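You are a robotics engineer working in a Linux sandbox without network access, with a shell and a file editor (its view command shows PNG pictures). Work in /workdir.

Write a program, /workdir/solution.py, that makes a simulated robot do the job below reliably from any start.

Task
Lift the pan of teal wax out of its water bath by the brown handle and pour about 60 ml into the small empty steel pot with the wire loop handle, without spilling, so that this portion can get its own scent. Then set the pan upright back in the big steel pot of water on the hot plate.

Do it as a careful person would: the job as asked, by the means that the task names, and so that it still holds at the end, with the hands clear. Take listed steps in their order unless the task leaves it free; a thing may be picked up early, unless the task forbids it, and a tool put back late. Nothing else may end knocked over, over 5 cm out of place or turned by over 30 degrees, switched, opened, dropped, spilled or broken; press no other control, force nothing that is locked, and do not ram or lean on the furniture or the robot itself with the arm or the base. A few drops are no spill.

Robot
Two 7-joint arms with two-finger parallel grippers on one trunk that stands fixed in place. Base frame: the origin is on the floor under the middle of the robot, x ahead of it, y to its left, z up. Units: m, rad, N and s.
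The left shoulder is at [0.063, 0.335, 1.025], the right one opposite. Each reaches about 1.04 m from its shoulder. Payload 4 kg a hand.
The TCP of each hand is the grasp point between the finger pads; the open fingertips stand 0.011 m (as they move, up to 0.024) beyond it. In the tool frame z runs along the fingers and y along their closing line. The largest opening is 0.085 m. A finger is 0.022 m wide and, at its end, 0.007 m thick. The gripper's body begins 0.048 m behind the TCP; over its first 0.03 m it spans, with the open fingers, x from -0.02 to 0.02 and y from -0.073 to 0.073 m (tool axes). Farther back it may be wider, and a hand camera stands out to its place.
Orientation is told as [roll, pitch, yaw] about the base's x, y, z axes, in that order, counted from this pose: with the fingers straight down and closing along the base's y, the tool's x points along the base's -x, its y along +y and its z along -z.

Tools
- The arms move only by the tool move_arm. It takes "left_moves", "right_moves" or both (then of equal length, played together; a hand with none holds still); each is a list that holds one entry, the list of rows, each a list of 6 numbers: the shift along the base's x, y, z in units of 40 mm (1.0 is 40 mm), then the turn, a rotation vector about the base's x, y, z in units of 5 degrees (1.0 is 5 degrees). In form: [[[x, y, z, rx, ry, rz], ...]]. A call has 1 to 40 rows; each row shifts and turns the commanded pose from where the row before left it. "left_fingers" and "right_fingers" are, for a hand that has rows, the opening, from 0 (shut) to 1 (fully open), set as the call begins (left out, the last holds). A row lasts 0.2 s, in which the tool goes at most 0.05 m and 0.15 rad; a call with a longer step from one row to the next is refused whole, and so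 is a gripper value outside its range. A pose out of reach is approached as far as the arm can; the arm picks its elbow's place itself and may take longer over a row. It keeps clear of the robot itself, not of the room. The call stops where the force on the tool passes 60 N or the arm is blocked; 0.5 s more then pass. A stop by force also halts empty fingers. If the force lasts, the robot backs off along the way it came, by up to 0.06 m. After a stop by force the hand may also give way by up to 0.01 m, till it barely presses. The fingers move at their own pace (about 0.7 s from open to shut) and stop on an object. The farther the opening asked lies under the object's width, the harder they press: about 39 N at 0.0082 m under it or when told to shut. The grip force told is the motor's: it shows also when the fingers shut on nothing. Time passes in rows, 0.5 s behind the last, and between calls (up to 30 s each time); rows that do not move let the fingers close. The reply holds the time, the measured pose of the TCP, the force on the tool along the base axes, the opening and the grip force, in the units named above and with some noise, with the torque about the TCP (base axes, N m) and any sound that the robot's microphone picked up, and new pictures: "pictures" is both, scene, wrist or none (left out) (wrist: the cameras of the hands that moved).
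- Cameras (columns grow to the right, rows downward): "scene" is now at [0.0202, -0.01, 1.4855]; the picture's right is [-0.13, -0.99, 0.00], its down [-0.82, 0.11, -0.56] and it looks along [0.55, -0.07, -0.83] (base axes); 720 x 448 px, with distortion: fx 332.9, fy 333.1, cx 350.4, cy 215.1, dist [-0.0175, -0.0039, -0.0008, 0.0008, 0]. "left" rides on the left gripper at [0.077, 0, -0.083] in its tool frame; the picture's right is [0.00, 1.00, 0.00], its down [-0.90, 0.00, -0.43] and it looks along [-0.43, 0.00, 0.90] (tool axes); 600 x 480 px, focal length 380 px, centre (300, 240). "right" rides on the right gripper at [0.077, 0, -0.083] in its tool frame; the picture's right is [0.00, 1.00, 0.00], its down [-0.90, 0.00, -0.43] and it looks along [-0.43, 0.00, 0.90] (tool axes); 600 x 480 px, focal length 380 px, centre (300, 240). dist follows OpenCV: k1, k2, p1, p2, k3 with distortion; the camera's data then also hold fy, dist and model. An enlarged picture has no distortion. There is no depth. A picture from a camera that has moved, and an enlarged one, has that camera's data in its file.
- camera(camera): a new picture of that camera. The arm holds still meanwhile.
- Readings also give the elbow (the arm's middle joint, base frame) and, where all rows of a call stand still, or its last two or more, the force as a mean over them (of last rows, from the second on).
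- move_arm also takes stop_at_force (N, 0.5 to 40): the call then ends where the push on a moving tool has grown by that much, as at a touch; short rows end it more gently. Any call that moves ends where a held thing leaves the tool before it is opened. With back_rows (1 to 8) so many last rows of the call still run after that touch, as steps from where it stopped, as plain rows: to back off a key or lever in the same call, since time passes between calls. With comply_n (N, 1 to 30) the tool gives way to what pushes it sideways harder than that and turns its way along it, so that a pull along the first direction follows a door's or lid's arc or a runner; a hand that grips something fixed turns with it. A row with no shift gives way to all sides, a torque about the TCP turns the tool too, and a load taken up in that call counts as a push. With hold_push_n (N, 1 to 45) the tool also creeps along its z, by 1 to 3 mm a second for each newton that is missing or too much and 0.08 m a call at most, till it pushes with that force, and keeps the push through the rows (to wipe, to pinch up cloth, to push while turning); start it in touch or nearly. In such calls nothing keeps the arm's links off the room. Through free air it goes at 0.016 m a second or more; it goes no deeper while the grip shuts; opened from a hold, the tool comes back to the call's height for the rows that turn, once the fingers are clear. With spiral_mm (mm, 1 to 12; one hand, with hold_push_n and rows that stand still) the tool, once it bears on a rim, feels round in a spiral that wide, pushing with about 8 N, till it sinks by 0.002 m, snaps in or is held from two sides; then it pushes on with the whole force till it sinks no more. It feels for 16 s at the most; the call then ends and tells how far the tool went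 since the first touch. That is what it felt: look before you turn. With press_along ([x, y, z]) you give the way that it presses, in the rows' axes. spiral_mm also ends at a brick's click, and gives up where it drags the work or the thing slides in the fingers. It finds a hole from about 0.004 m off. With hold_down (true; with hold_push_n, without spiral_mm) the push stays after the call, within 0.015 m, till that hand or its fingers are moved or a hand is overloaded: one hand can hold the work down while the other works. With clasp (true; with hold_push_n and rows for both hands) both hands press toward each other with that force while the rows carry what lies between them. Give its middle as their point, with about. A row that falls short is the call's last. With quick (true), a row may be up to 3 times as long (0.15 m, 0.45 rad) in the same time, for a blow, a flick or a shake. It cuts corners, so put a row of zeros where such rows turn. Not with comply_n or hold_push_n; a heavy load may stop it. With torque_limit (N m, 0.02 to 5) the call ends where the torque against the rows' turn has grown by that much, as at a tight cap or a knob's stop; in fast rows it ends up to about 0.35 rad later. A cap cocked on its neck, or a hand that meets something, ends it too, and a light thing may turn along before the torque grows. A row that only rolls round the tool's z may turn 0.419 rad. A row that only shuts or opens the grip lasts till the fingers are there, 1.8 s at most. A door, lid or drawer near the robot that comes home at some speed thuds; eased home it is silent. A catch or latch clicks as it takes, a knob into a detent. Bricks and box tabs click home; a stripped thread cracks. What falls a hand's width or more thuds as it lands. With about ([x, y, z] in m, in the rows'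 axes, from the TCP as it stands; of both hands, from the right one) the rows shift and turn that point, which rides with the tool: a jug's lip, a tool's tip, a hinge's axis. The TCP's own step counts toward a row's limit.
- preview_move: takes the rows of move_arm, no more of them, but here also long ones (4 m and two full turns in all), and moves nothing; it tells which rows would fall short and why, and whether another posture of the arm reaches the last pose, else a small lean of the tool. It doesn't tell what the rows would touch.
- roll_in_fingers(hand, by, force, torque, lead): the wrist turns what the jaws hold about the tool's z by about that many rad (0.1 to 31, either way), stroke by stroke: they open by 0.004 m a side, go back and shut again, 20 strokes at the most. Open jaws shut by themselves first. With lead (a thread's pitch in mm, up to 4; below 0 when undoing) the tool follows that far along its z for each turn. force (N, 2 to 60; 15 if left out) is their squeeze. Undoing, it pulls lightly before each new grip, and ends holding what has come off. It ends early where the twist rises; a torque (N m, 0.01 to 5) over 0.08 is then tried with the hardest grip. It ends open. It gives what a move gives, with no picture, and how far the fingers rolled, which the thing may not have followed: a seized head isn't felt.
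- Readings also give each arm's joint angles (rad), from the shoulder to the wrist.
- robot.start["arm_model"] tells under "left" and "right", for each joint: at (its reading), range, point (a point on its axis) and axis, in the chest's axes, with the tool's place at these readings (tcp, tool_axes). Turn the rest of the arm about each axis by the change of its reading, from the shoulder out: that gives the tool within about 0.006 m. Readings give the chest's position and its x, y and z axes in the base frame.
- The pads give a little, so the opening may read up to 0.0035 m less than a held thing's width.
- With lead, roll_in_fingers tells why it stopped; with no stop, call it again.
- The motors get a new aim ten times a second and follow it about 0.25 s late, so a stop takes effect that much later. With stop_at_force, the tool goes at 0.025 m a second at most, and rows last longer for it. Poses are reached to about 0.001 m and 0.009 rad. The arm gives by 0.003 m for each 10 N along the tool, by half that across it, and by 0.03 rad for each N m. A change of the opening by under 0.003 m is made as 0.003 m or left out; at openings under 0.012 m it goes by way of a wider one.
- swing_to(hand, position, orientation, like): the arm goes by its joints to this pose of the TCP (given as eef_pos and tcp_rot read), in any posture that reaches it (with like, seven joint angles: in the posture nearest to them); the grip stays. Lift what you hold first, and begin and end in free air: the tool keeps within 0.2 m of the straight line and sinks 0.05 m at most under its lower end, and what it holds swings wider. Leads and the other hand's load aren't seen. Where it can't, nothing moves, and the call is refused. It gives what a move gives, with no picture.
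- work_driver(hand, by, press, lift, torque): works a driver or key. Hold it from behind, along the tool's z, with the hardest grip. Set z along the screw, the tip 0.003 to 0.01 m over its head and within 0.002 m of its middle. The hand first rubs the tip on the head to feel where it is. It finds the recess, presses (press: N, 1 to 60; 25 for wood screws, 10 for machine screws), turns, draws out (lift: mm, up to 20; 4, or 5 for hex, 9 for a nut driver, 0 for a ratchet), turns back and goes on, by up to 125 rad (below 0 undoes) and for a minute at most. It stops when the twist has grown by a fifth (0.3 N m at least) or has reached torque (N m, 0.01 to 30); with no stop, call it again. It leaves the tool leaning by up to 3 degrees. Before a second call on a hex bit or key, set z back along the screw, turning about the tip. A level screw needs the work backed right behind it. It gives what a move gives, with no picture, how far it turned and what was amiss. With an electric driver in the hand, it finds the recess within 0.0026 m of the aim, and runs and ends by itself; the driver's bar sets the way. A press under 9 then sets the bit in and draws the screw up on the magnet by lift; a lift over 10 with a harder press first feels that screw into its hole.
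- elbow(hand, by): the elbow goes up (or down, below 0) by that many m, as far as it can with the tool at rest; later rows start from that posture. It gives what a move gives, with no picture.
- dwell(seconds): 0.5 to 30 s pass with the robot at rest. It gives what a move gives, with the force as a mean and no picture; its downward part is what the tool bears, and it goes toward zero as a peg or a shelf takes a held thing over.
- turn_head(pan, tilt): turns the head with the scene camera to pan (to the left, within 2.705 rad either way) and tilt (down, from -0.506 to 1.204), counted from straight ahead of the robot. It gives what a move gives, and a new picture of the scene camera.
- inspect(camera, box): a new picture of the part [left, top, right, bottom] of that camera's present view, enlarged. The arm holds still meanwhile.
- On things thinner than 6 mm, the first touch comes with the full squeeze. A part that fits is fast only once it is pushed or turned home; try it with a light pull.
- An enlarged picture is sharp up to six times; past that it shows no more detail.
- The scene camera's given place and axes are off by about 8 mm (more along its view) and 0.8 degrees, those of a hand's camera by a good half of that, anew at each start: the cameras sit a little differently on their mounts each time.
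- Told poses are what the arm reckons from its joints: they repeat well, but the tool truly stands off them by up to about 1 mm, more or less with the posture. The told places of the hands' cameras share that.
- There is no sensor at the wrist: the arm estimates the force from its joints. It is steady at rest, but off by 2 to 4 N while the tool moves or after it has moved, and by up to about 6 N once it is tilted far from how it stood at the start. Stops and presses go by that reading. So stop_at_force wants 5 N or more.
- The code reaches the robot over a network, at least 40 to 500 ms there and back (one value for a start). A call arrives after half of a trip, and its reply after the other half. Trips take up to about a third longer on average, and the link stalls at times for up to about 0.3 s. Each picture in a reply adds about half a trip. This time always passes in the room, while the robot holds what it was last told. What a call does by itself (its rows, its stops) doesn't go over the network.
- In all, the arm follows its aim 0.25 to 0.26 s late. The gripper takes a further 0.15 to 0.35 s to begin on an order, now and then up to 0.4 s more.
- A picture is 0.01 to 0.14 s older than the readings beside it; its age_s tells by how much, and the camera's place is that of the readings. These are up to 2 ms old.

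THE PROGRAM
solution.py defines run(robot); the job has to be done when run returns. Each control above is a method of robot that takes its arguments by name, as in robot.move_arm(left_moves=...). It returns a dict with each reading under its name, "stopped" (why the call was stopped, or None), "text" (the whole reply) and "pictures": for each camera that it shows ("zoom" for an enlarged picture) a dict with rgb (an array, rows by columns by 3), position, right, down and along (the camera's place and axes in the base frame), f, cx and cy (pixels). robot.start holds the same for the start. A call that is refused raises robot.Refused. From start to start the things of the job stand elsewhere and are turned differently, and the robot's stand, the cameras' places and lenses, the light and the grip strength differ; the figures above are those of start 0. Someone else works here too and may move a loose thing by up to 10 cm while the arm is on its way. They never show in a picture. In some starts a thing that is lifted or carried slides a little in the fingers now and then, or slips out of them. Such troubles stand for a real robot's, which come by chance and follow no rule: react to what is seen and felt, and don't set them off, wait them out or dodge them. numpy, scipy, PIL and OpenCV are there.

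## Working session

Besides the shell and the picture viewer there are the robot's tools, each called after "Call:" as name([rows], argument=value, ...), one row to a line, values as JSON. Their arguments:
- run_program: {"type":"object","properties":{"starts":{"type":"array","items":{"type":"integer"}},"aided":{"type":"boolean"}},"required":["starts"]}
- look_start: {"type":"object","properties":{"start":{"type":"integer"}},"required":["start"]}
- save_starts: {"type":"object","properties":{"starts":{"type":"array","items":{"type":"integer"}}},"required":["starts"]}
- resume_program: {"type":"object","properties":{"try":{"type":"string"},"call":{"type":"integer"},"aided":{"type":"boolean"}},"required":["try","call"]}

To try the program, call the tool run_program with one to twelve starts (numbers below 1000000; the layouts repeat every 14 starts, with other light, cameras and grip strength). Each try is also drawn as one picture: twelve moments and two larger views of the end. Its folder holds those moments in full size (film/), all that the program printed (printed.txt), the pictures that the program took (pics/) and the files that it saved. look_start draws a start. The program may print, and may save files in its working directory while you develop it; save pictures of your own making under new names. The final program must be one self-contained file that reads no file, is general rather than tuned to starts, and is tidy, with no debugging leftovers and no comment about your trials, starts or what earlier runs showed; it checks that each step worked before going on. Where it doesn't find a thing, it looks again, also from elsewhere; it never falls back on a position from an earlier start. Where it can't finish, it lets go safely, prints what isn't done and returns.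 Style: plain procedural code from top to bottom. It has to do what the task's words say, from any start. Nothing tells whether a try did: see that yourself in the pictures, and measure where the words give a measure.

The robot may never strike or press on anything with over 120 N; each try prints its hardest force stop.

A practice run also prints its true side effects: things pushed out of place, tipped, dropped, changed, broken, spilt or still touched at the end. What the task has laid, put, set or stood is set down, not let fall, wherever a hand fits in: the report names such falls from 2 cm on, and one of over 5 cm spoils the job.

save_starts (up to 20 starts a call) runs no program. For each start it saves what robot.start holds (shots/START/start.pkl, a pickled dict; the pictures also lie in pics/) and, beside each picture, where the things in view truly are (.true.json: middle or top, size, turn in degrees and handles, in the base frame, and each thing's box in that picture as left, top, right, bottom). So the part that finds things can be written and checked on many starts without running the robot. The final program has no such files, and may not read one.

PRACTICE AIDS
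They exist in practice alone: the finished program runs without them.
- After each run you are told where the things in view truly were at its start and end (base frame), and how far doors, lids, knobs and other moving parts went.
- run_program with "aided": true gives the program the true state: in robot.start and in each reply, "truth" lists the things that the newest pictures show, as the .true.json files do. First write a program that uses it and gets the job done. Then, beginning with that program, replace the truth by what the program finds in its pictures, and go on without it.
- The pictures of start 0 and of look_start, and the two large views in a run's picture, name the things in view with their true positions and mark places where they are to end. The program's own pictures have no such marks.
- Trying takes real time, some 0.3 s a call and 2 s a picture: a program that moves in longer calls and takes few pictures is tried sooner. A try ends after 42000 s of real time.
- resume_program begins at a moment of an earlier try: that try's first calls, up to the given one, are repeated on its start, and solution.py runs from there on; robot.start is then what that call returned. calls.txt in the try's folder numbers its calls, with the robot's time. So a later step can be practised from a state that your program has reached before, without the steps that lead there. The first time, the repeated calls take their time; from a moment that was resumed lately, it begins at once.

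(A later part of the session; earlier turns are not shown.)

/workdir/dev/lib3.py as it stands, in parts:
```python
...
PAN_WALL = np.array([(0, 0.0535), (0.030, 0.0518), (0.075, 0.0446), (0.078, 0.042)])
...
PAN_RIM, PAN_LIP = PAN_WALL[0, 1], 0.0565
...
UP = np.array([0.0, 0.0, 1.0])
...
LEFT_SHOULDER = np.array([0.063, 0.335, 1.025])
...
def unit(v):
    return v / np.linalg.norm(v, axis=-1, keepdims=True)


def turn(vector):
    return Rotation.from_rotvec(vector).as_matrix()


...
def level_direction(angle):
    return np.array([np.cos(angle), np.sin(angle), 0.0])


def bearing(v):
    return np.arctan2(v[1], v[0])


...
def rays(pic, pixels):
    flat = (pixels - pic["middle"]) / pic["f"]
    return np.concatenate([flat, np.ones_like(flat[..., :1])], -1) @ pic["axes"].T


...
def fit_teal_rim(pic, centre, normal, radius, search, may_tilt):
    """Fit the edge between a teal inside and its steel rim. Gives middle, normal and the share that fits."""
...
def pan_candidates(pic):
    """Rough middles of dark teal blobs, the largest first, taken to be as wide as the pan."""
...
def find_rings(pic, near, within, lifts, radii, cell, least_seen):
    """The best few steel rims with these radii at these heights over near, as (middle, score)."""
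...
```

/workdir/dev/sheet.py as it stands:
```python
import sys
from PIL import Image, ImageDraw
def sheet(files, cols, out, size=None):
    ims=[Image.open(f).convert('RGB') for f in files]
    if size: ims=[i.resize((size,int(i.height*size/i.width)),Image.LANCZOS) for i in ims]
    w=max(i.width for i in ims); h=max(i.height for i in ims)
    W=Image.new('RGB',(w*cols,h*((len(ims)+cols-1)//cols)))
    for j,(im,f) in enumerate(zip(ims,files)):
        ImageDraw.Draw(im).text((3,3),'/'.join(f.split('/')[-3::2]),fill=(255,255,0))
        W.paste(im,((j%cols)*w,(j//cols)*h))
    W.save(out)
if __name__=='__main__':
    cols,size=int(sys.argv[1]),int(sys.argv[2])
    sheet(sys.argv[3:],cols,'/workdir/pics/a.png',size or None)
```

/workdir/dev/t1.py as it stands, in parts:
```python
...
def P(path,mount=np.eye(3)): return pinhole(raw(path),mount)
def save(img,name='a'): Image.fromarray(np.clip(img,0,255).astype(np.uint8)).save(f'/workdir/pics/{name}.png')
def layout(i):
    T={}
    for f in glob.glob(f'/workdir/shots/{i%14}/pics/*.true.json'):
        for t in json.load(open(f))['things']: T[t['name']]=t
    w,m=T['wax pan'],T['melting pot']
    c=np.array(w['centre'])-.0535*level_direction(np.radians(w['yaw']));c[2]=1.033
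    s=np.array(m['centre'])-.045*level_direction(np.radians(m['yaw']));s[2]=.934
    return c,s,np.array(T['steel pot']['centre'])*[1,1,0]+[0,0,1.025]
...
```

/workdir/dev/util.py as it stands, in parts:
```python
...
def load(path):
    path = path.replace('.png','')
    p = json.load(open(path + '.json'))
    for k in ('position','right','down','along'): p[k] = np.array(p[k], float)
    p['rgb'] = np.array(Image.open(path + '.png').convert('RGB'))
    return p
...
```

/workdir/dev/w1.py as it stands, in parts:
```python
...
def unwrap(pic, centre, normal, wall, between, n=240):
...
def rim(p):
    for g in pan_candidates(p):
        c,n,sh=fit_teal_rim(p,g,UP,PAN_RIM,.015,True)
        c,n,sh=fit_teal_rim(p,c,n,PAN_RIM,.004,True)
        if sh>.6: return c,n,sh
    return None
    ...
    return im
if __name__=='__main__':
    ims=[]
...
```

View /workdir/pics/a.png

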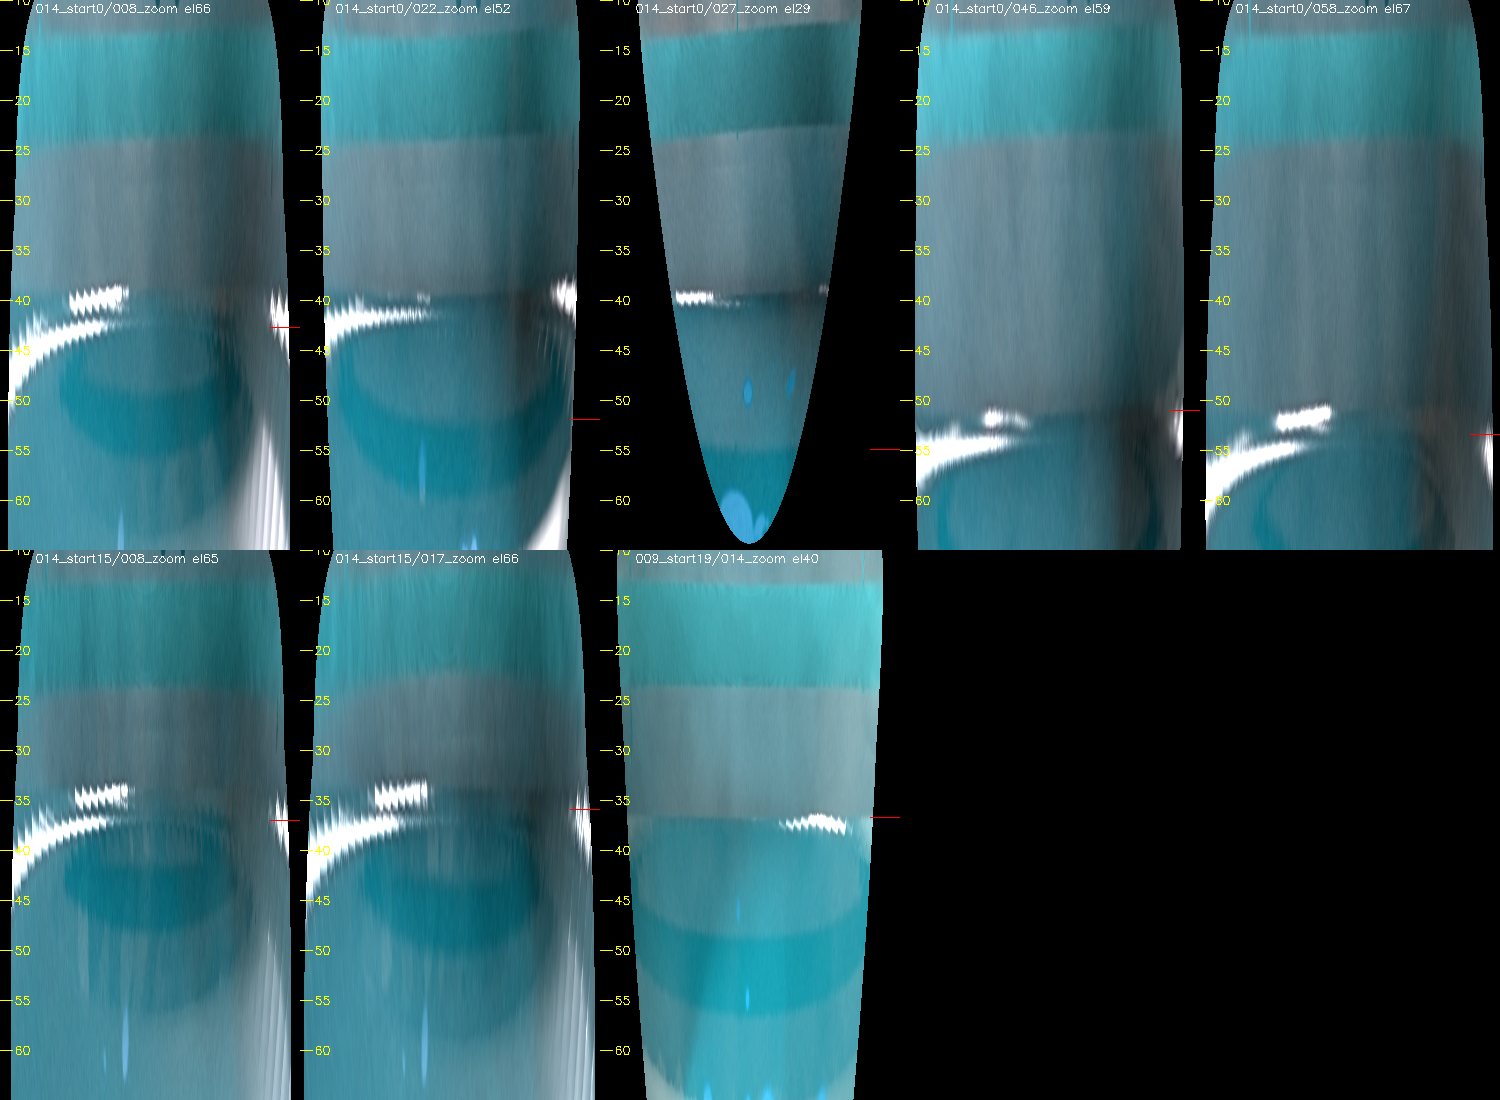

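```bash
cd /workdir && cat > dev/w2.py <<'EOF'
from w1 import *
def profile(pic,c,n,wall,between):
    d,col,seen=unwrap(dict(pic,rgb=cv2.GaussianBlur(pic['rgb'],(0,0),0.8)),c,n,wall,between,480)
    sl=ndimage.gaussian_filter1d(np.log(col+8),4,axis=0,order=1)*10   # per mm
    a=int(bearing(c-pic['eye'])/(2*np.pi)*480); off=np.abs((np.arange(480)-a+240)%480-240)
    seen&=(off<80)[None]
    sl=ndimage.uniform_filter1d(sl,7,axis=1,mode='wrap')
    sl[~seen]=np.nan
    return d,np.nan_to_num(np.nanmedian(sl,1)),np.nan_to_num(np.nanmedian(np.linalg.norm(sl,axis=-1),1))
def plot(d,g,m,label,W=750,H=200,s=500):
    im=np.full((H,W,3),255,np.uint8); X=((d-d[0])/(d[-1]-d[0])*(W-1))
    for k in range(len(d)):
        if abs(d[k]*200-round(d[k]*200))<1e-6: cv2.line(im,(int(X[k]),0),(int(X[k]),H),(220,220,220)); cv2.putText(im,str(int(round(d[k]*1000))),(int(X[k]),H-4),0,.4,(0,0,0))
    for y,cc in ((g[:,0],(255,0,0)),(g[:,1],(0,160,0)),(g[:,2],(0,0,255)),(m,(0,0,0))):
        cv2.polylines(im,[np.c_[X,H/2-s*y].astype(np.int32)],False,cc,1,cv2.LINE_AA)
    cv2.putText(im,label,(5,12),0,.45,(0,0,0)); im[-1]=0
    return im
if __name__=='__main__':
    import warnings; warnings.simplefilter('ignore')
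    ims=[]
    for nm in sys.argv[1:]:
        p=P(nm); r=rim(p)
        if r is None: print(nm,'none'); continue
        c,n,sh=r; el=np.degrees(np.arcsin(unit(p['eye']-c)[2]))
        ims.append(plot(*profile(p,c,n,PAN_WALL,(.018,.065)),f"{nm} el{el:.0f}"))
    while len(ims)%2: ims.append(0*ims[0])
    save(np.vstack([np.hstack(ims[i:i+2]) for i in range(0,len(ims),2)]))
EOF
cd dev && python3 w2.py 014_start0/pics/008_zoom 014_start0/pics/022_zoom 014_start0/pics/027_zoom 014_start0/pics/046_zoom 014_start0/pics/058_zoom 014_start15/pics/008_zoom 014_start15/pics/017_zoom 009_start19/pics/014_zoom; cp ../pics/a.png ../pics/b.png; cd ..; python3 dev/sheet.py 3 500 runs/014_start0/pics/0{28,31,36,38,39}_zoom.png runs/014_start0/pics/032_right.png
```

```text
(no output)
```

View /workdir/pics/b.png

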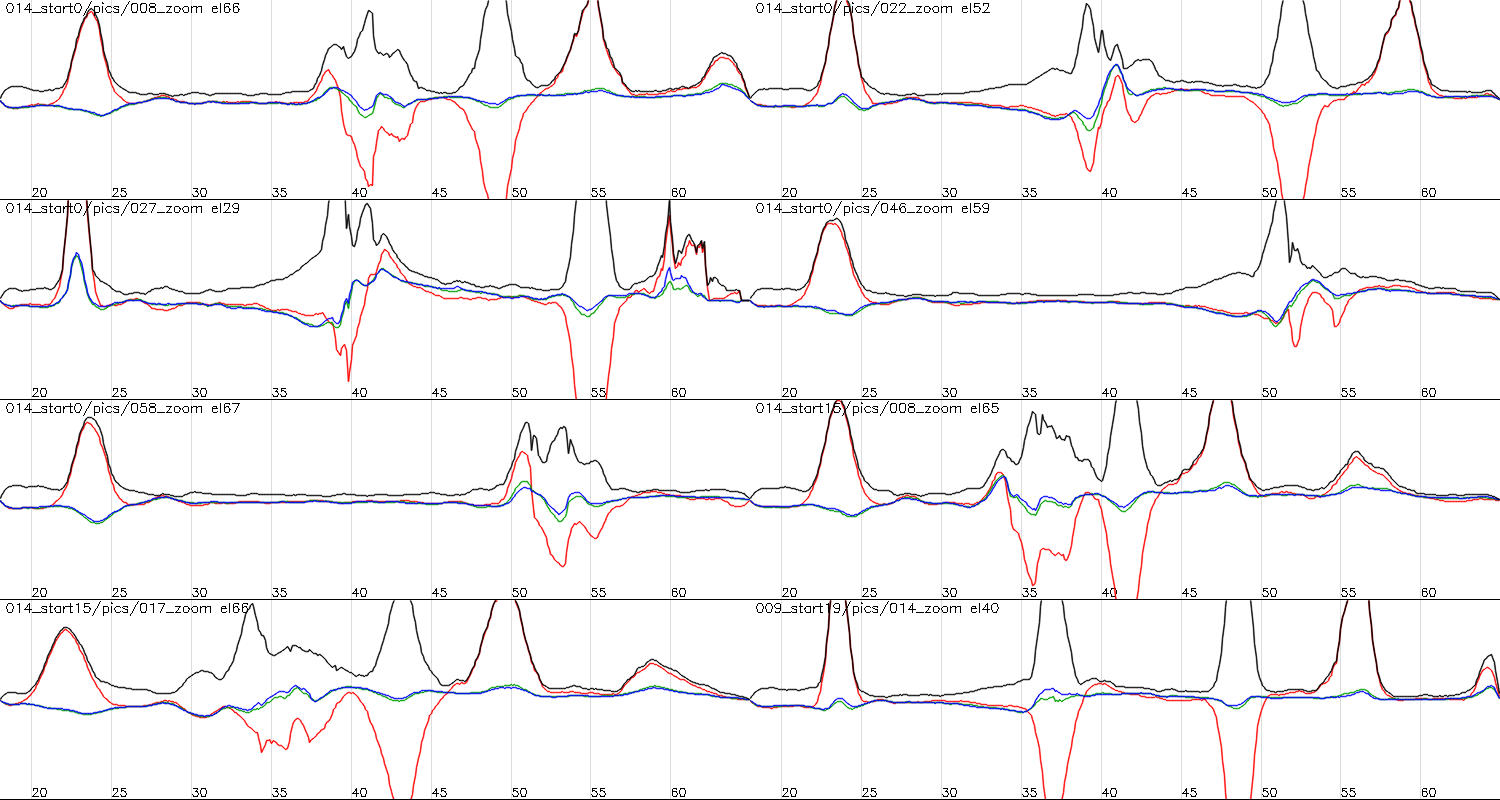

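View /workdir/pics/a.png

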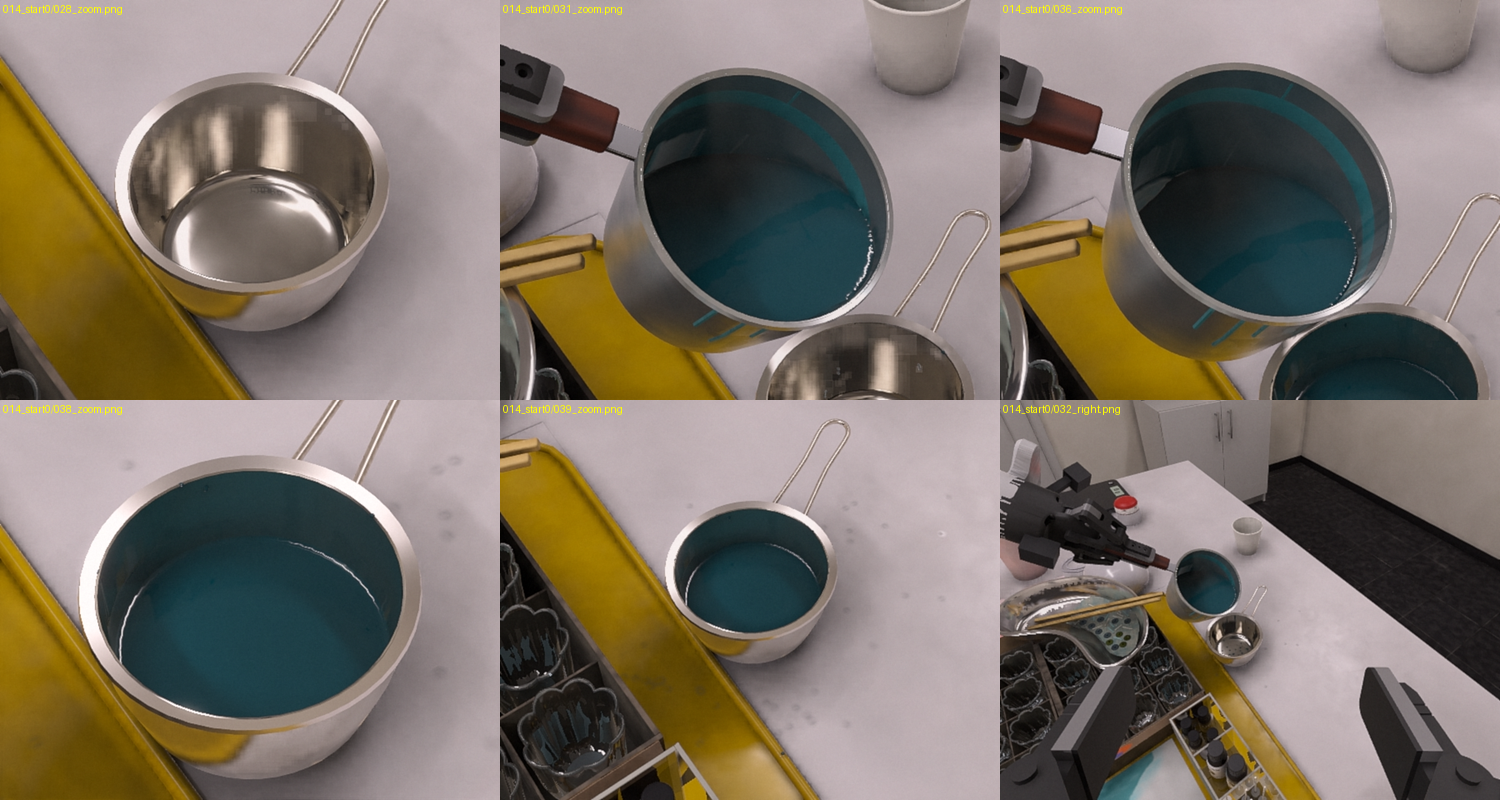

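```bash
cd /workdir && ls runs/009_start19/pics | grep png | tr '\n' ' '; python3 - <<'EOF'
import sys; sys.path.insert(0,'dev')
from t1 import *
a=np.array(Image.open('runs/014_start0/pics/039_zoom.png').convert('RGB')).astype(float)
b=np.array(Image.open('runs/014_start0/pics/038_zoom.png').convert('RGB')).astype(float)
im=np.hstack([a,b]); im=(im-90)*2.2
save(cv2.resize(im,None,fx=1.25,fy=1.25))
EOF
```

```text
000_left.png 000_right.png 000_scene.png 003_scene.png 004_left.png 005_left.png 007_left.png 010_left.png 013_left.png 014_zoom.png 016_left.png 019_left.png 024_left.png 026_left.png 032_left.png 033_zoom.png 039_left.png 040_zoom.png 042_left.png 049_left.png 
```

View /workdir/pics/a.png

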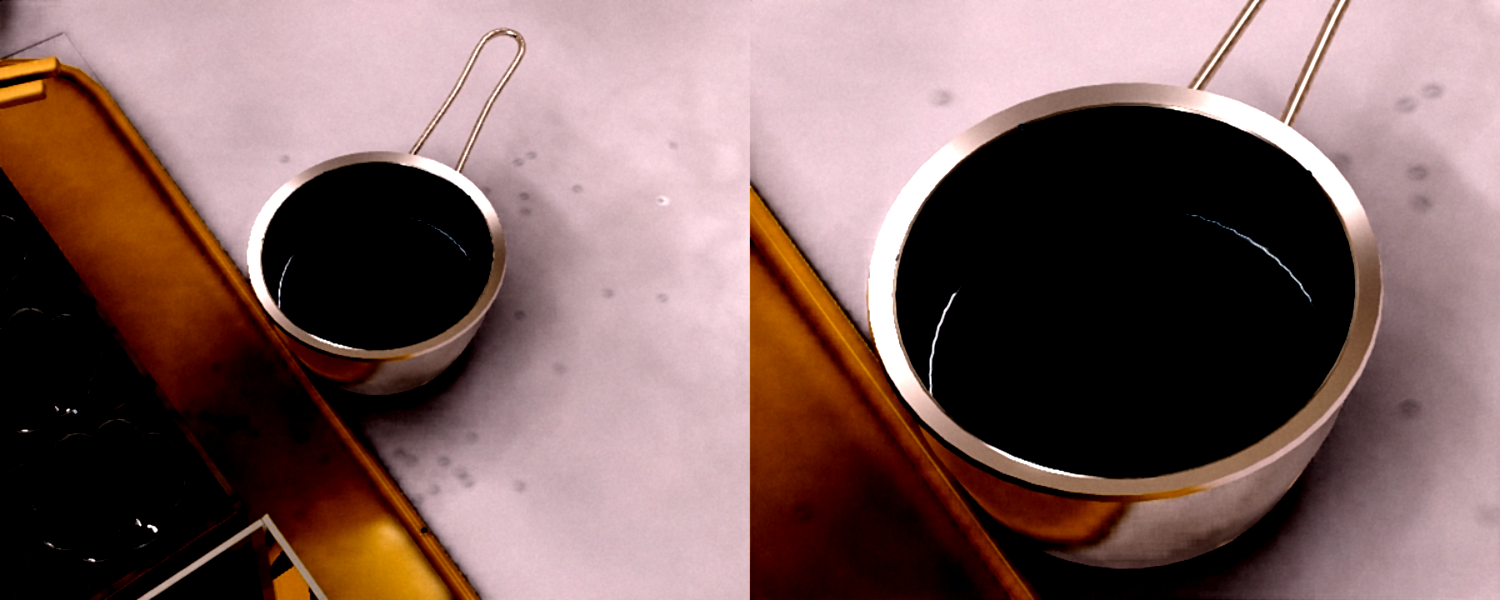

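```bash
cd /workdir && cat > dev/c1.py <<'EOF'
from t1 import *
def things(i):
    T=[]
    for f in glob.glob(f'/workdir/shots/{i}/pics/*.true.json'):
        for t in json.load(open(f))['things']:
            if not any(t['name']==u['name'] and t.get('centre')==u.get('centre') for u in T): T.append(t)
    return T
if __name__=='__main__':
    b0=layout(0)[2]
    seen={}
    for i in range(14):
        c,s,b=layout(i)
        print(i,'bath',b[:2],'pot',s[:2],'pot in frame0',(s-b+b0)[:2], [t['yaw'] for t in things(i) if t['name']=='melting pot'])
        for t in things(i):
            if 'centre' in t and t['name'] not in('melting pot',):
                p=np.array(t['centre'])-b+b0
                top=t['foot_top_z'][1] if 'foot_top_z' in t else p[2]+t['size'][2]/2
                if top>0.945 and p[0]>0.55: seen.setdefault((t['name'],round(p[0],2),round(p[1],2)),(p.round(3).tolist(),t['size'],t.get('yaw'),t.get('tilt'),top,[]))[-1].append(i)
    for k,v in sorted(seen.items()): print(k[0],v[:5],len(v[5]))
EOF
cd dev && python3 c1.py; cd ..; python3 dev/sheet.py 2 750 runs/014_start0/pics/042_right.png runs/014_start0/pics/024_right.png
```

```text
0 bath [ 0.381 -0.078] pot [0.804  0.2645] pot in frame0 [0.804  0.2645] [30.0]Traceback (most recent call last):
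  File "/workdir/dev/c1.py", line 17, in <module>
    top=t['foot_top_z'][1] if 'foot_top_z' in t else p[2]+t['size'][2]/2
                                                          ~^^^^^^^^
KeyError: 'size'
```

View /workdir/pics/a.png

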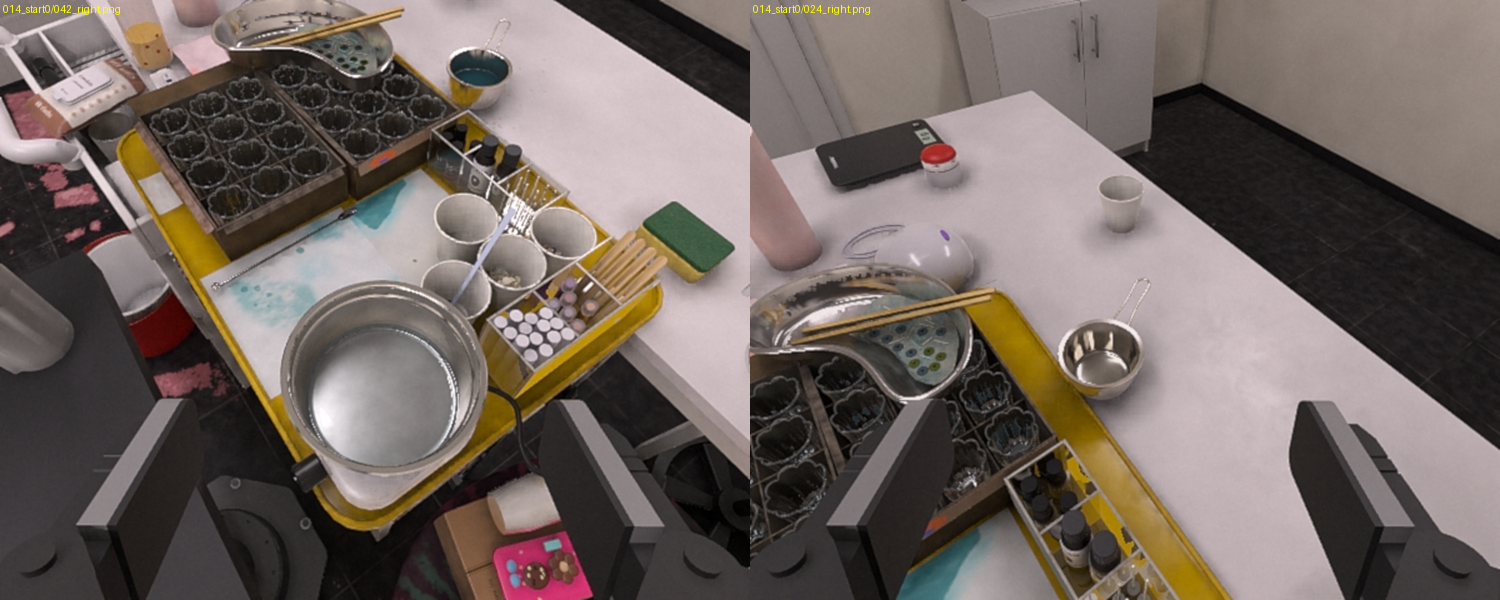

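```bash
cd /workdir/dev && sed -i "s/if 'centre' in t and t\['name'\]/if 'centre' in t and 'size' in t and t['name']/" c1.py && python3 c1.py
```

```text
0 bath [ 0.381 -0.078] pot [0.804  0.2645] pot in frame0 [0.804  0.2645] [30.0]
1 bath [ 0.331 -0.028] pot [0.9166 0.0639] pot in frame0 [0.9666 0.0139] [-87.0]
2 bath [ 0.381 -0.028] pot [0.9193 0.2194] pot in frame0 [0.9193 0.1694] [98.0]
3 bath [ 0.331 -0.028] pot [0.886  0.1914] pot in frame0 [0.936  0.1414] [-81.0]
4 bath [ 0.381 -0.078] pot [0.9022 0.1513] pot in frame0 [0.9022 0.1513] [6.0]
5 bath [ 0.431 -0.128] pot [0.866  0.2868] pot in frame0 [0.816  0.3368] [-65.0]
6 bath [ 0.381 -0.128] pot [0.9175 0.117 ] pot in frame0 [0.9175 0.167 ] [-131.0]
7 bath [ 0.331 -0.078] pot [ 0.7955 -0.0097] pot in frame0 [ 0.8455 -0.0097] [123.0]
8 bath [ 0.331 -0.128] pot [ 0.8973 -0.0342] pot in frame0 [0.9473 0.0158] [-84.0]
9 bath [ 0.331 -0.078] pot [0.7625 0.2733] pot in frame0 [0.8125 0.2733] [38.0]
10 bath [ 0.381 -0.028] pot [0.8028 0.26  ] pot in frame0 [0.8028 0.21  ] [-91.0]
11 bath [ 0.331 -0.078] pot [0.8276 0.211 ] pot in frame0 [0.8776 0.211 ] [-78.0]
12 bath [ 0.431 -0.028] pot [0.898  0.3324] pot in frame0 [0.848  0.2824] [-12.0]
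13 bath [ 0.331 -0.128] pot [0.824  0.1464] pot in frame0 [0.874  0.1964] [178.0]
fragrance bottle cap ([0.676, 0.107, 0.964], [0.021, 0.021, 0.017], -80.0, 0, 0.972) 1
glitter tube cap ([0.584, -0.099, 0.951], [0.014, 0.014, 0.012], -90.0, 0, 0.957) 2
glitter tube cap ([0.586, -0.131, 0.951], [0.014, 0.014, 0.012], -90.0, 0, 0.957) 2
glitter tube cap ([0.59, -0.115, 0.951], [0.014, 0.014, 0.012], -90.0, 0, 0.957) 1
glitter tube cap ([0.614, -0.123, 0.951], [0.014, 0.014, 0.012], -90.0, 0, 0.957) 1
glue stick ([0.561, -0.134, 0.926], [0.013, 0.013, 0.086], -45.0, 0, 0.969) 1
used wick tab ([0.624, 0.337, 0.958], [0.012, 0.012, 0.004], -90.0, 0, 0.96) 2
```

```bash
cd /workdir/dev && cat > c2.py <<'EOF'
from t1 import *
def tri(obs):
    A=np.zeros((3,3));b=np.zeros(3)
    for p,px in obs:
        d=unit(rays(p,np.array(px,float))); M=np.eye(3)-np.outer(d,d); A+=M; b+=M@p['eye']
    return np.linalg.solve(A,b)
a,b=P('014_start0/pics/024_right'),P('014_start0/pics/042_right')
t1=tri([(a,(196,233)),(b,(322,8))]); t2=tri([(a,(193,240)),(b,(322,13))]); print(t1,t2)
u=unit(t1-np.array([.618,.408,.974]))
obst=np.array([t-s*u for t in (t1,t2) for s in np.arange(0,.2,.005)])
def pose(pot,tilt,hd,side):
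    heading = bearing(pot - LEFT_SHOULDER) - np.radians(hd)
    flow = level_direction(heading - np.radians(side))
    tipped = turn(np.cross(UP, flow) * tilt)
    foot = 0.078 * np.cos(tilt) - 0.012 * np.sin(tilt)
    lip = pot + (foot + 0.008) * UP
    return lip - PAN_LIP * tipped @ flow, tipped @ turn(UP * (heading + np.pi))
def clear(pan):
    q=(obst-pan[0])@pan[1]; z=np.clip(-q[:,2],0,.079); r=np.interp(z,[0,.079],[.056,.046])
    d=np.hypot(np.maximum(np.hypot(q[:,0],q[:,1])-r,0),-q[:,2]-z)
    # hand as a capsule
    x=np.clip(q[:,0],.09,.42); dh=np.linalg.norm(q-np.c_[x,0*x,0*x],axis=1)-np.interp(x,[.09,.15,.2],[.02,.04,.055])
    return round(d.min()*1000),round(dh.min()*1000)
for pot in [(0.804,0.2645),(0.816,0.3368),(0.8125,0.2733),(0.8028,0.21),(0.80,0.30),(0.795,0.33),(0.8,0.38)]:
    pot=np.r_[pot,.934]
    print(pot,[[clear(pose(pot,np.radians(t),hd,sd)) for t in (28,38,48)] for hd,sd in ((30,30),(30,45),(45,30))])
EOF
python3 c2.py
cat > c3.py <<'EOF'
from t1 import *
for nm in ('014_start0/pics/012_right','014_start0/pics/042_right','014_start0/pics/047_right','014_start15/pics/012_right'):
    p=P(nm); near=layout(0 if 'start0' in nm else 1)[2]
    for radii in ((.079,.0855),(.0855,),(.079,),(.081,),(.083,),(.087,),(.077,),(.075,)):
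        c,s=find_rings(p,near,.03,[-.002],radii,.001,.7)[0]; print(nm[-20:],radii,(c-near).round(3),round(s,2))
EOF
python3 c3.py
```

```text
[0.7235 0.3627 0.992 ] [0.7147 0.3517 0.9919]
[0.804  0.2645 0.934 ] [[(9, 57), (4, 68), (7, 77)], [(24, 50), (22, 59), (21, 66)], [(24, 59), (22, 69), (21, 77)]]
[0.816  0.3368 0.934 ] [[(17, 73), (17, 77), (17, 78)], [(33, 71), (33, 72), (33, 70)], [(33, 90), (33, 90), (33, 88)]]
[0.8125 0.2733 0.934 ] [[(12, 56), (8, 68), (7, 77)], [(29, 50), (28, 59), (27, 66)], [(29, 62), (28, 71), (27, 78)]]
[0.8028 0.21   0.934 ] [[(43, 69), (40, 85), (43, 99)], [(56, 58), (51, 75), (51, 88)], [(56, 65), (51, 82), (51, 94)]]
[0.8   0.3   0.934] [[(0, 60), (0, 68), (0, 73)], [(12, 55), (12, 60), (12, 63)], [(12, 68), (12, 73), (12, 75)]]
[0.795 0.33  0.934] [[(0, 69), (0, 75), (0, 77)], [(12, 66), (12, 68), (12, 68)], [(12, 83), (12, 84), (12, 83)]]
[0.8   0.38  0.934] [[(30, 92), (29, 95), (26, 94)], [(42, 93), (39, 92), (35, 88)], [(42, 114), (39, 112), (35, 108)]]
tart0/pics/012_right (0.079, 0.0855) [-0.008 -0.002 -0.002] 0.59
tart0/pics/012_right (0.0855,) [-0.018 -0.008 -0.002] 0.53
tart0/pics/012_right (0.079,) [-0.002 -0.003 -0.002] 0.74
tart0/pics/012_right (0.081,) [-0.006  0.002 -0.002] 0.71
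tart0/pics/012_right (0.083,) [-0.005  0.    -0.002] 0.7
tart0/pics/012_right (0.087,) [-0.019 -0.007 -0.002] 0.53
tart0/pics/012_right (0.077,) [-0.005 -0.001 -0.002] 0.8
tart0/pics/012_right (0.075,) [-0.007 -0.002 -0.002] 0.77
tart0/pics/042_right (0.079, 0.0855) [-0.009 -0.    -0.002] 0.59
tart0/pics/042_right (0.0855,) [-0.015 -0.003 -0.002] 0.54
tart0/pics/042_right (0.079,) [-0.009  0.    -0.002] 0.72
tart0/pics/042_right (0.081,) [-0.007  0.001 -0.002] 0.72
tart0/pics/042_right (0.083,) [-0.005  0.    -0.002] 0.78
tart0/pics/042_right (0.087,) [-0.013 -0.004 -0.002] 0.5
tart0/pics/042_right (0.077,) [ 0.001 -0.004 -0.002] 0.75
tart0/pics/042_right (0.075,) [-0.001 -0.006 -0.002] 0.71
tart0/pics/047_right (0.079, 0.0855) [-0.004  0.005 -0.002] 0.42
tart0/pics/047_right (0.0855,) [-0.003  0.005 -0.002] 0.45
tart0/pics/047_right (0.079,) [-0.009  0.    -0.002] 0.52
tart0/pics/047_right (0.081,) [-0.007  0.    -0.002] 0.49
tart0/pics/047_right (0.083,) [-0.003  0.002 -0.002] 0.56
tart0/pics/047_right (0.087,) [-0.007  0.01  -0.002] 0.42
tart0/pics/047_right (0.077,) [-0.011  0.001 -0.002] 0.54
tart0/pics/047_right (0.075,) [ 0.    -0.006 -0.002] 0.54
art15/pics/012_right (0.079, 0.0855) [-0.001 -0.    -0.002] 0.57
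art15/pics/012_right (0.0855,) [-0.012 -0.005 -0.002] 0.56
art15/pics/012_right (0.079,) [ 0.005  0.    -0.002] 0.74
art15/pics/012_right (0.081,) [ 0.002  0.002 -0.002] 0.71
art15/pics/012_right (0.083,) [ 0.002  0.001 -0.002] 0.66
art15/pics/012_right (0.087,) [-0.014 -0.004 -0.002] 0.55
art15/pics/012_right (0.077,) [ 0.002  0.001 -0.002] 0.78
art15/pics/012_right (0.075,) [ 0.     0.001 -0.002] 0.79
```

```bash
cd /workdir/dev && cat p9.py; cat kin.py | head -70; cat > c3.py <<'EOF'
from t1 import *
def mount_of(nm):
    p=P(nm); g=pan_candidates(p)[0]; c,n,_=fit_teal_rim(p,g,UP,PAN_RIM,.015,False); c,n,_=fit_teal_rim(p,c,UP,PAN_RIM,.004,True)
    return turn(p['axes'].T@np.cross(n,UP)), p['eye']+turn(np.cross(n,UP))@(c-p['eye'])
M={s:mount_of(f'014_start{s}/pics/008_zoom') for s in (0,15)}
print({s:M[s][1]-layout(s)[0] for s in M})
for ri in (.074,.075,.076,.077,.078):
  for ro in (.081,.082,.083,.084,.085):
    out=[]
    for s,nm in ((0,'012'),(0,'042'),(0,'047'),(15,'012')):
        p=P(f'014_start{s}/pics/{nm}_right',M[s][0]); near=layout(s)[2]+M[s][1]-layout(s)[0]
        c,sc=find_rings(p,near,.02,[0],(ri,ro),.001,.7)[0]; out.append((((c-near)[:2]*1000).round().tolist(),round(float(sc),2)))
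    print(ri,ro,round(np.mean([o[1] for o in out]),3),out)
EOF
python3 c3.py
```

```text
from p8 import *
ready=(np.array([.45,.27,1.24]),level_tool(np.radians(-55),np.radians(25)))
ql=elbow_up(track([-.21,.51,0,1.73,-1.21,1.87,.74],[ready])[0][0],*ready); print(ql.round(2), rpy(ready[1]))
park=(np.array([.42,-.33,1.28]),so.slanted_tool(np.radians(45),np.radians(40)))
qr=elbow_up(track(S['right_joint angles'],[park],'right')[0][0],*park,'right'); print(qr.round(2), fk(qr,'right')[3][[3,5]])
for i in range(14):
    st=pickle.load(open(f'/workdir/shots/{i}/start.pkl','rb')); out=[]
    for hand,q1 in (('left',ql),('right',qr)):
        q0=np.array(st[hand+'_joint angles']); F=[fk(q0+s*(q1-q0),hand) for s in np.linspace(0,1,20)]
        T=np.array([f[0] for f in F]); C=np.array([f[0]+f[1]@CAM_AT for f in F])
        out.append((T.min(0).round(2),T.max(0).round(2),C[:,2].min().round(2)))
    c,s,b=t1.layout(i)
    A=view(c+.06*UP,np.radians(55),np.radians(35)); B=view(s+.08*UP,np.radians(55),np.radians(22))
    o=track(qr,[A,B,A,park],'right')
    pan=(c,rot([0,0,np.radians(76)])); g=grasp(pan,pitch=np.radians(5),dz=.01); pre=(g[0]-.08*g[1][:,2],g[1]); hi=so.raised(pre,.1)
    o2=track(ql,[hi,pre,g])
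    print(i,*out[0],'|',*out[1],'| e',round(max(x[1] for x in o),3),'j6',round(min(x[3] for x in o),2),round(max(x[0][5] for x in o),2),'left elb',round(min(x[4] for x in o2),2),round(max(x[0][5] for x in o2),2))
from util import *
S=pickle.load(open('/workdir/shots/0/start.pkl','rb'))
CH=np.array([0,0,1.0248])
def fk(q,hand='left',M=S['arm_model']):
    m=M[hand]; R=np.eye(3); t=np.zeros(3); P=[];A=[]
    for i in range(7):
        a=R@unit(m['axis'][i]); p=R@m['point'][i]+t; P.append(p+CH);A.append(a)
        Q=rot(a*(q[i]-m['at'][i])); R=Q@R; t=Q@(t-p)+p
    tcp=R@m['tcp']+t+CH; Rt=R@np.array(m['tool_axes']).T
    P=np.array(P);A=np.array(A)
    J=np.vstack([np.cross(A,tcp-P).T,A.T])
    return tcp,Rot.from_matrix(Rt).as_matrix(),J,P
def ik(q,p,R,hand='left',it=30):
    q=np.array(q,float); lo,hi=np.array(S['arm_model'][hand]['range']).T
    for _ in range(it):
        t,Rt,J,P=fk(q,hand); e=np.r_[p-t,rotvec(R@Rt.T)]
        if np.linalg.norm(e)<1e-4: break
        dq=J.T@np.linalg.solve(J@J.T+1e-4*np.eye(6),e); dq*=min(1,.2/abs(dq).max())
        q=np.clip(q+dq,lo,hi)
    return q,np.linalg.norm(e),P
def track(q,poses,hand='left'):
    out=[]
    for p,R in poses:
        t,Rt,_,_=fk(q,hand); dr=rotvec(R@Rt.T); n=int(max(np.linalg.norm(p-t)/.02,np.linalg.norm(dr)/.06))+1
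        m6=9;mz=9
        for k in range(1,n+1):
            q,e,P=ik(q,t+(p-t)*k/n,rot(dr*k/n)@Rt,hand); m6=min(m6,abs(q[5])); mz=min(mz,P[3][2])
        out.append((q,e,P,m6,mz))
    return out
if __name__=='__main__':
    q=S['left_joint angles']; c=np.array([.382,-.061,1.035]); a=np.radians(76);u=np.array([np.cos(a),np.sin(a),0]);n=np.cross(UP,u)
    s=np.array([.804,.2645,.937])
    ps=[view_pose(*x) for x in [(c + 0.05*u + [0, 0, 0.26], c + 0.05*u, -u), (c + 0.2 * u + [0, 0, 0.22], c+0.03*u, -u), (c + 0.08*u + 0.17 * n + [0, 0, 0.2], c+0.06*u, -u)]]
    ps+=[view_pose(e,s,UP) for e in [s + [-0.25, 0, 0.25], s + [-0.1, 0, 0.27], s + [-0.15, -0.15, 0.15]]]
    for o in track(q,ps): print(o[0],o[1],o[2][3])
{0: array([-0.0009, -0.0009, -0.0023]), 15: array([ 0.0036,  0.0025, -0.0042])}
0.074 0.081 0.625 [([-3.0, -1.0], 0.66), ([2.0, -4.0], 0.68), ([2.0, -2.0], 0.48), ([-2.0, 0.0], 0.68)]
0.074 0.082 0.65 [([0.0, 0.0], 0.7), ([1.0, 1.0], 0.71), ([0.0, 0.0], 0.46), ([0.0, 0.0], 0.73)]
0.074 0.083 0.642 [([0.0, 0.0], 0.69), ([0.0, 0.0], 0.71), ([0.0, 0.0], 0.46), ([0.0, 0.0], 0.71)]
0.074 0.084 0.575 [([0.0, -1.0], 0.6), ([0.0, -1.0], 0.65), ([1.0, -1.0], 0.43), ([0.0, -1.0], 0.62)]
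0.074 0.085 0.54 [([-2.0, -4.0], 0.58), ([1.0, -2.0], 0.59), ([-3.0, -2.0], 0.38), ([-3.0, -3.0], 0.61)]
0.075 0.081 0.642 [([-3.0, 0.0], 0.7), ([-2.0, 1.0], 0.68), ([3.0, -2.0], 0.48), ([-2.0, 1.0], 0.71)]
0.075 0.082 0.665 [([0.0, 0.0], 0.71), ([0.0, 1.0], 0.73), ([-1.0, -1.0], 0.47), ([0.0, 0.0], 0.75)]
0.075 0.083 0.665 [([0.0, 0.0], 0.71), ([0.0, 0.0], 0.75), ([1.0, 1.0], 0.47), ([0.0, 0.0], 0.73)]
0.075 0.084 0.598 [([-1.0, -2.0], 0.63), ([0.0, -1.0], 0.68), ([-1.0, -2.0], 0.44), ([-1.0, -2.0], 0.64)]
0.075 0.085 0.552 [([-2.0, -2.0], 0.61), ([1.0, -2.0], 0.59), ([2.0, 0.0], 0.39), ([-3.0, -2.0], 0.62)]
0.076 0.081 0.648 [([-2.0, -1.0], 0.72), ([3.0, -1.0], 0.68), ([-1.0, 0.0], 0.47), ([-2.0, -1.0], 0.72)]
0.076 0.082 0.66 [([-1.0, -1.0], 0.73), ([1.0, 0.0], 0.7), ([-1.0, 0.0], 0.49), ([-1.0, 0.0], 0.72)]
0.076 0.083 0.662 [([-1.0, -1.0], 0.73), ([0.0, 0.0], 0.71), ([0.0, -1.0], 0.48), ([-1.0, -1.0], 0.73)]
0.076 0.084 0.622 [([-1.0, -2.0], 0.67), ([0.0, -1.0], 0.68), ([0.0, -1.0], 0.45), ([-1.0, -2.0], 0.69)]
0.076 0.085 0.568 [([-2.0, -2.0], 0.63), ([0.0, -2.0], 0.61), ([-3.0, -3.0], 0.4), ([-2.0, -2.0], 0.63)]
0.077 0.081 0.635 [([2.0, -1.0], 0.69), ([-2.0, -1.0], 0.68), ([0.0, 0.0], 0.48), ([1.0, -1.0], 0.69)]
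0.077 0.082 0.665 [([0.0, 0.0], 0.74), ([2.0, 1.0], 0.7), ([0.0, 0.0], 0.49), ([0.0, 0.0], 0.73)]
0.077 0.083 0.67 [([0.0, -1.0], 0.75), ([0.0, -1.0], 0.69), ([0.0, 0.0], 0.49), ([0.0, -1.0], 0.75)]
0.077 0.084 0.615 [([0.0, -1.0], 0.66), ([0.0, -1.0], 0.67), ([-2.0, -3.0], 0.46), ([0.0, -1.0], 0.67)]
0.077 0.085 0.568 [([-2.0, -3.0], 0.62), ([-2.0, -2.0], 0.61), ([-6.0, -1.0], 0.42), ([-2.0, -3.0], 0.62)]
0.078 0.081 0.628 [([0.0, 0.0], 0.7), ([-3.0, 1.0], 0.65), ([1.0, -4.0], 0.46), ([0.0, 0.0], 0.7)]
0.078 0.082 0.685 [([0.0, 0.0], 0.77), ([1.0, 1.0], 0.7), ([1.0, 1.0], 0.49), ([0.0, 0.0], 0.78)]
0.078 0.083 0.68 [([0.0, 0.0], 0.76), ([1.0, 0.0], 0.71), ([1.0, 1.0], 0.5), ([0.0, 0.0], 0.75)]
0.078 0.084 0.61 [([0.0, -1.0], 0.66), ([-1.0, -2.0], 0.65), ([1.0, 1.0], 0.47), ([0.0, -1.0], 0.66)]
0.078 0.085 0.562 [([-3.0, -3.0], 0.61), ([-2.0, -2.0], 0.6), ([1.0, 3.0], 0.42), ([-3.0, -3.0], 0.62)]
```

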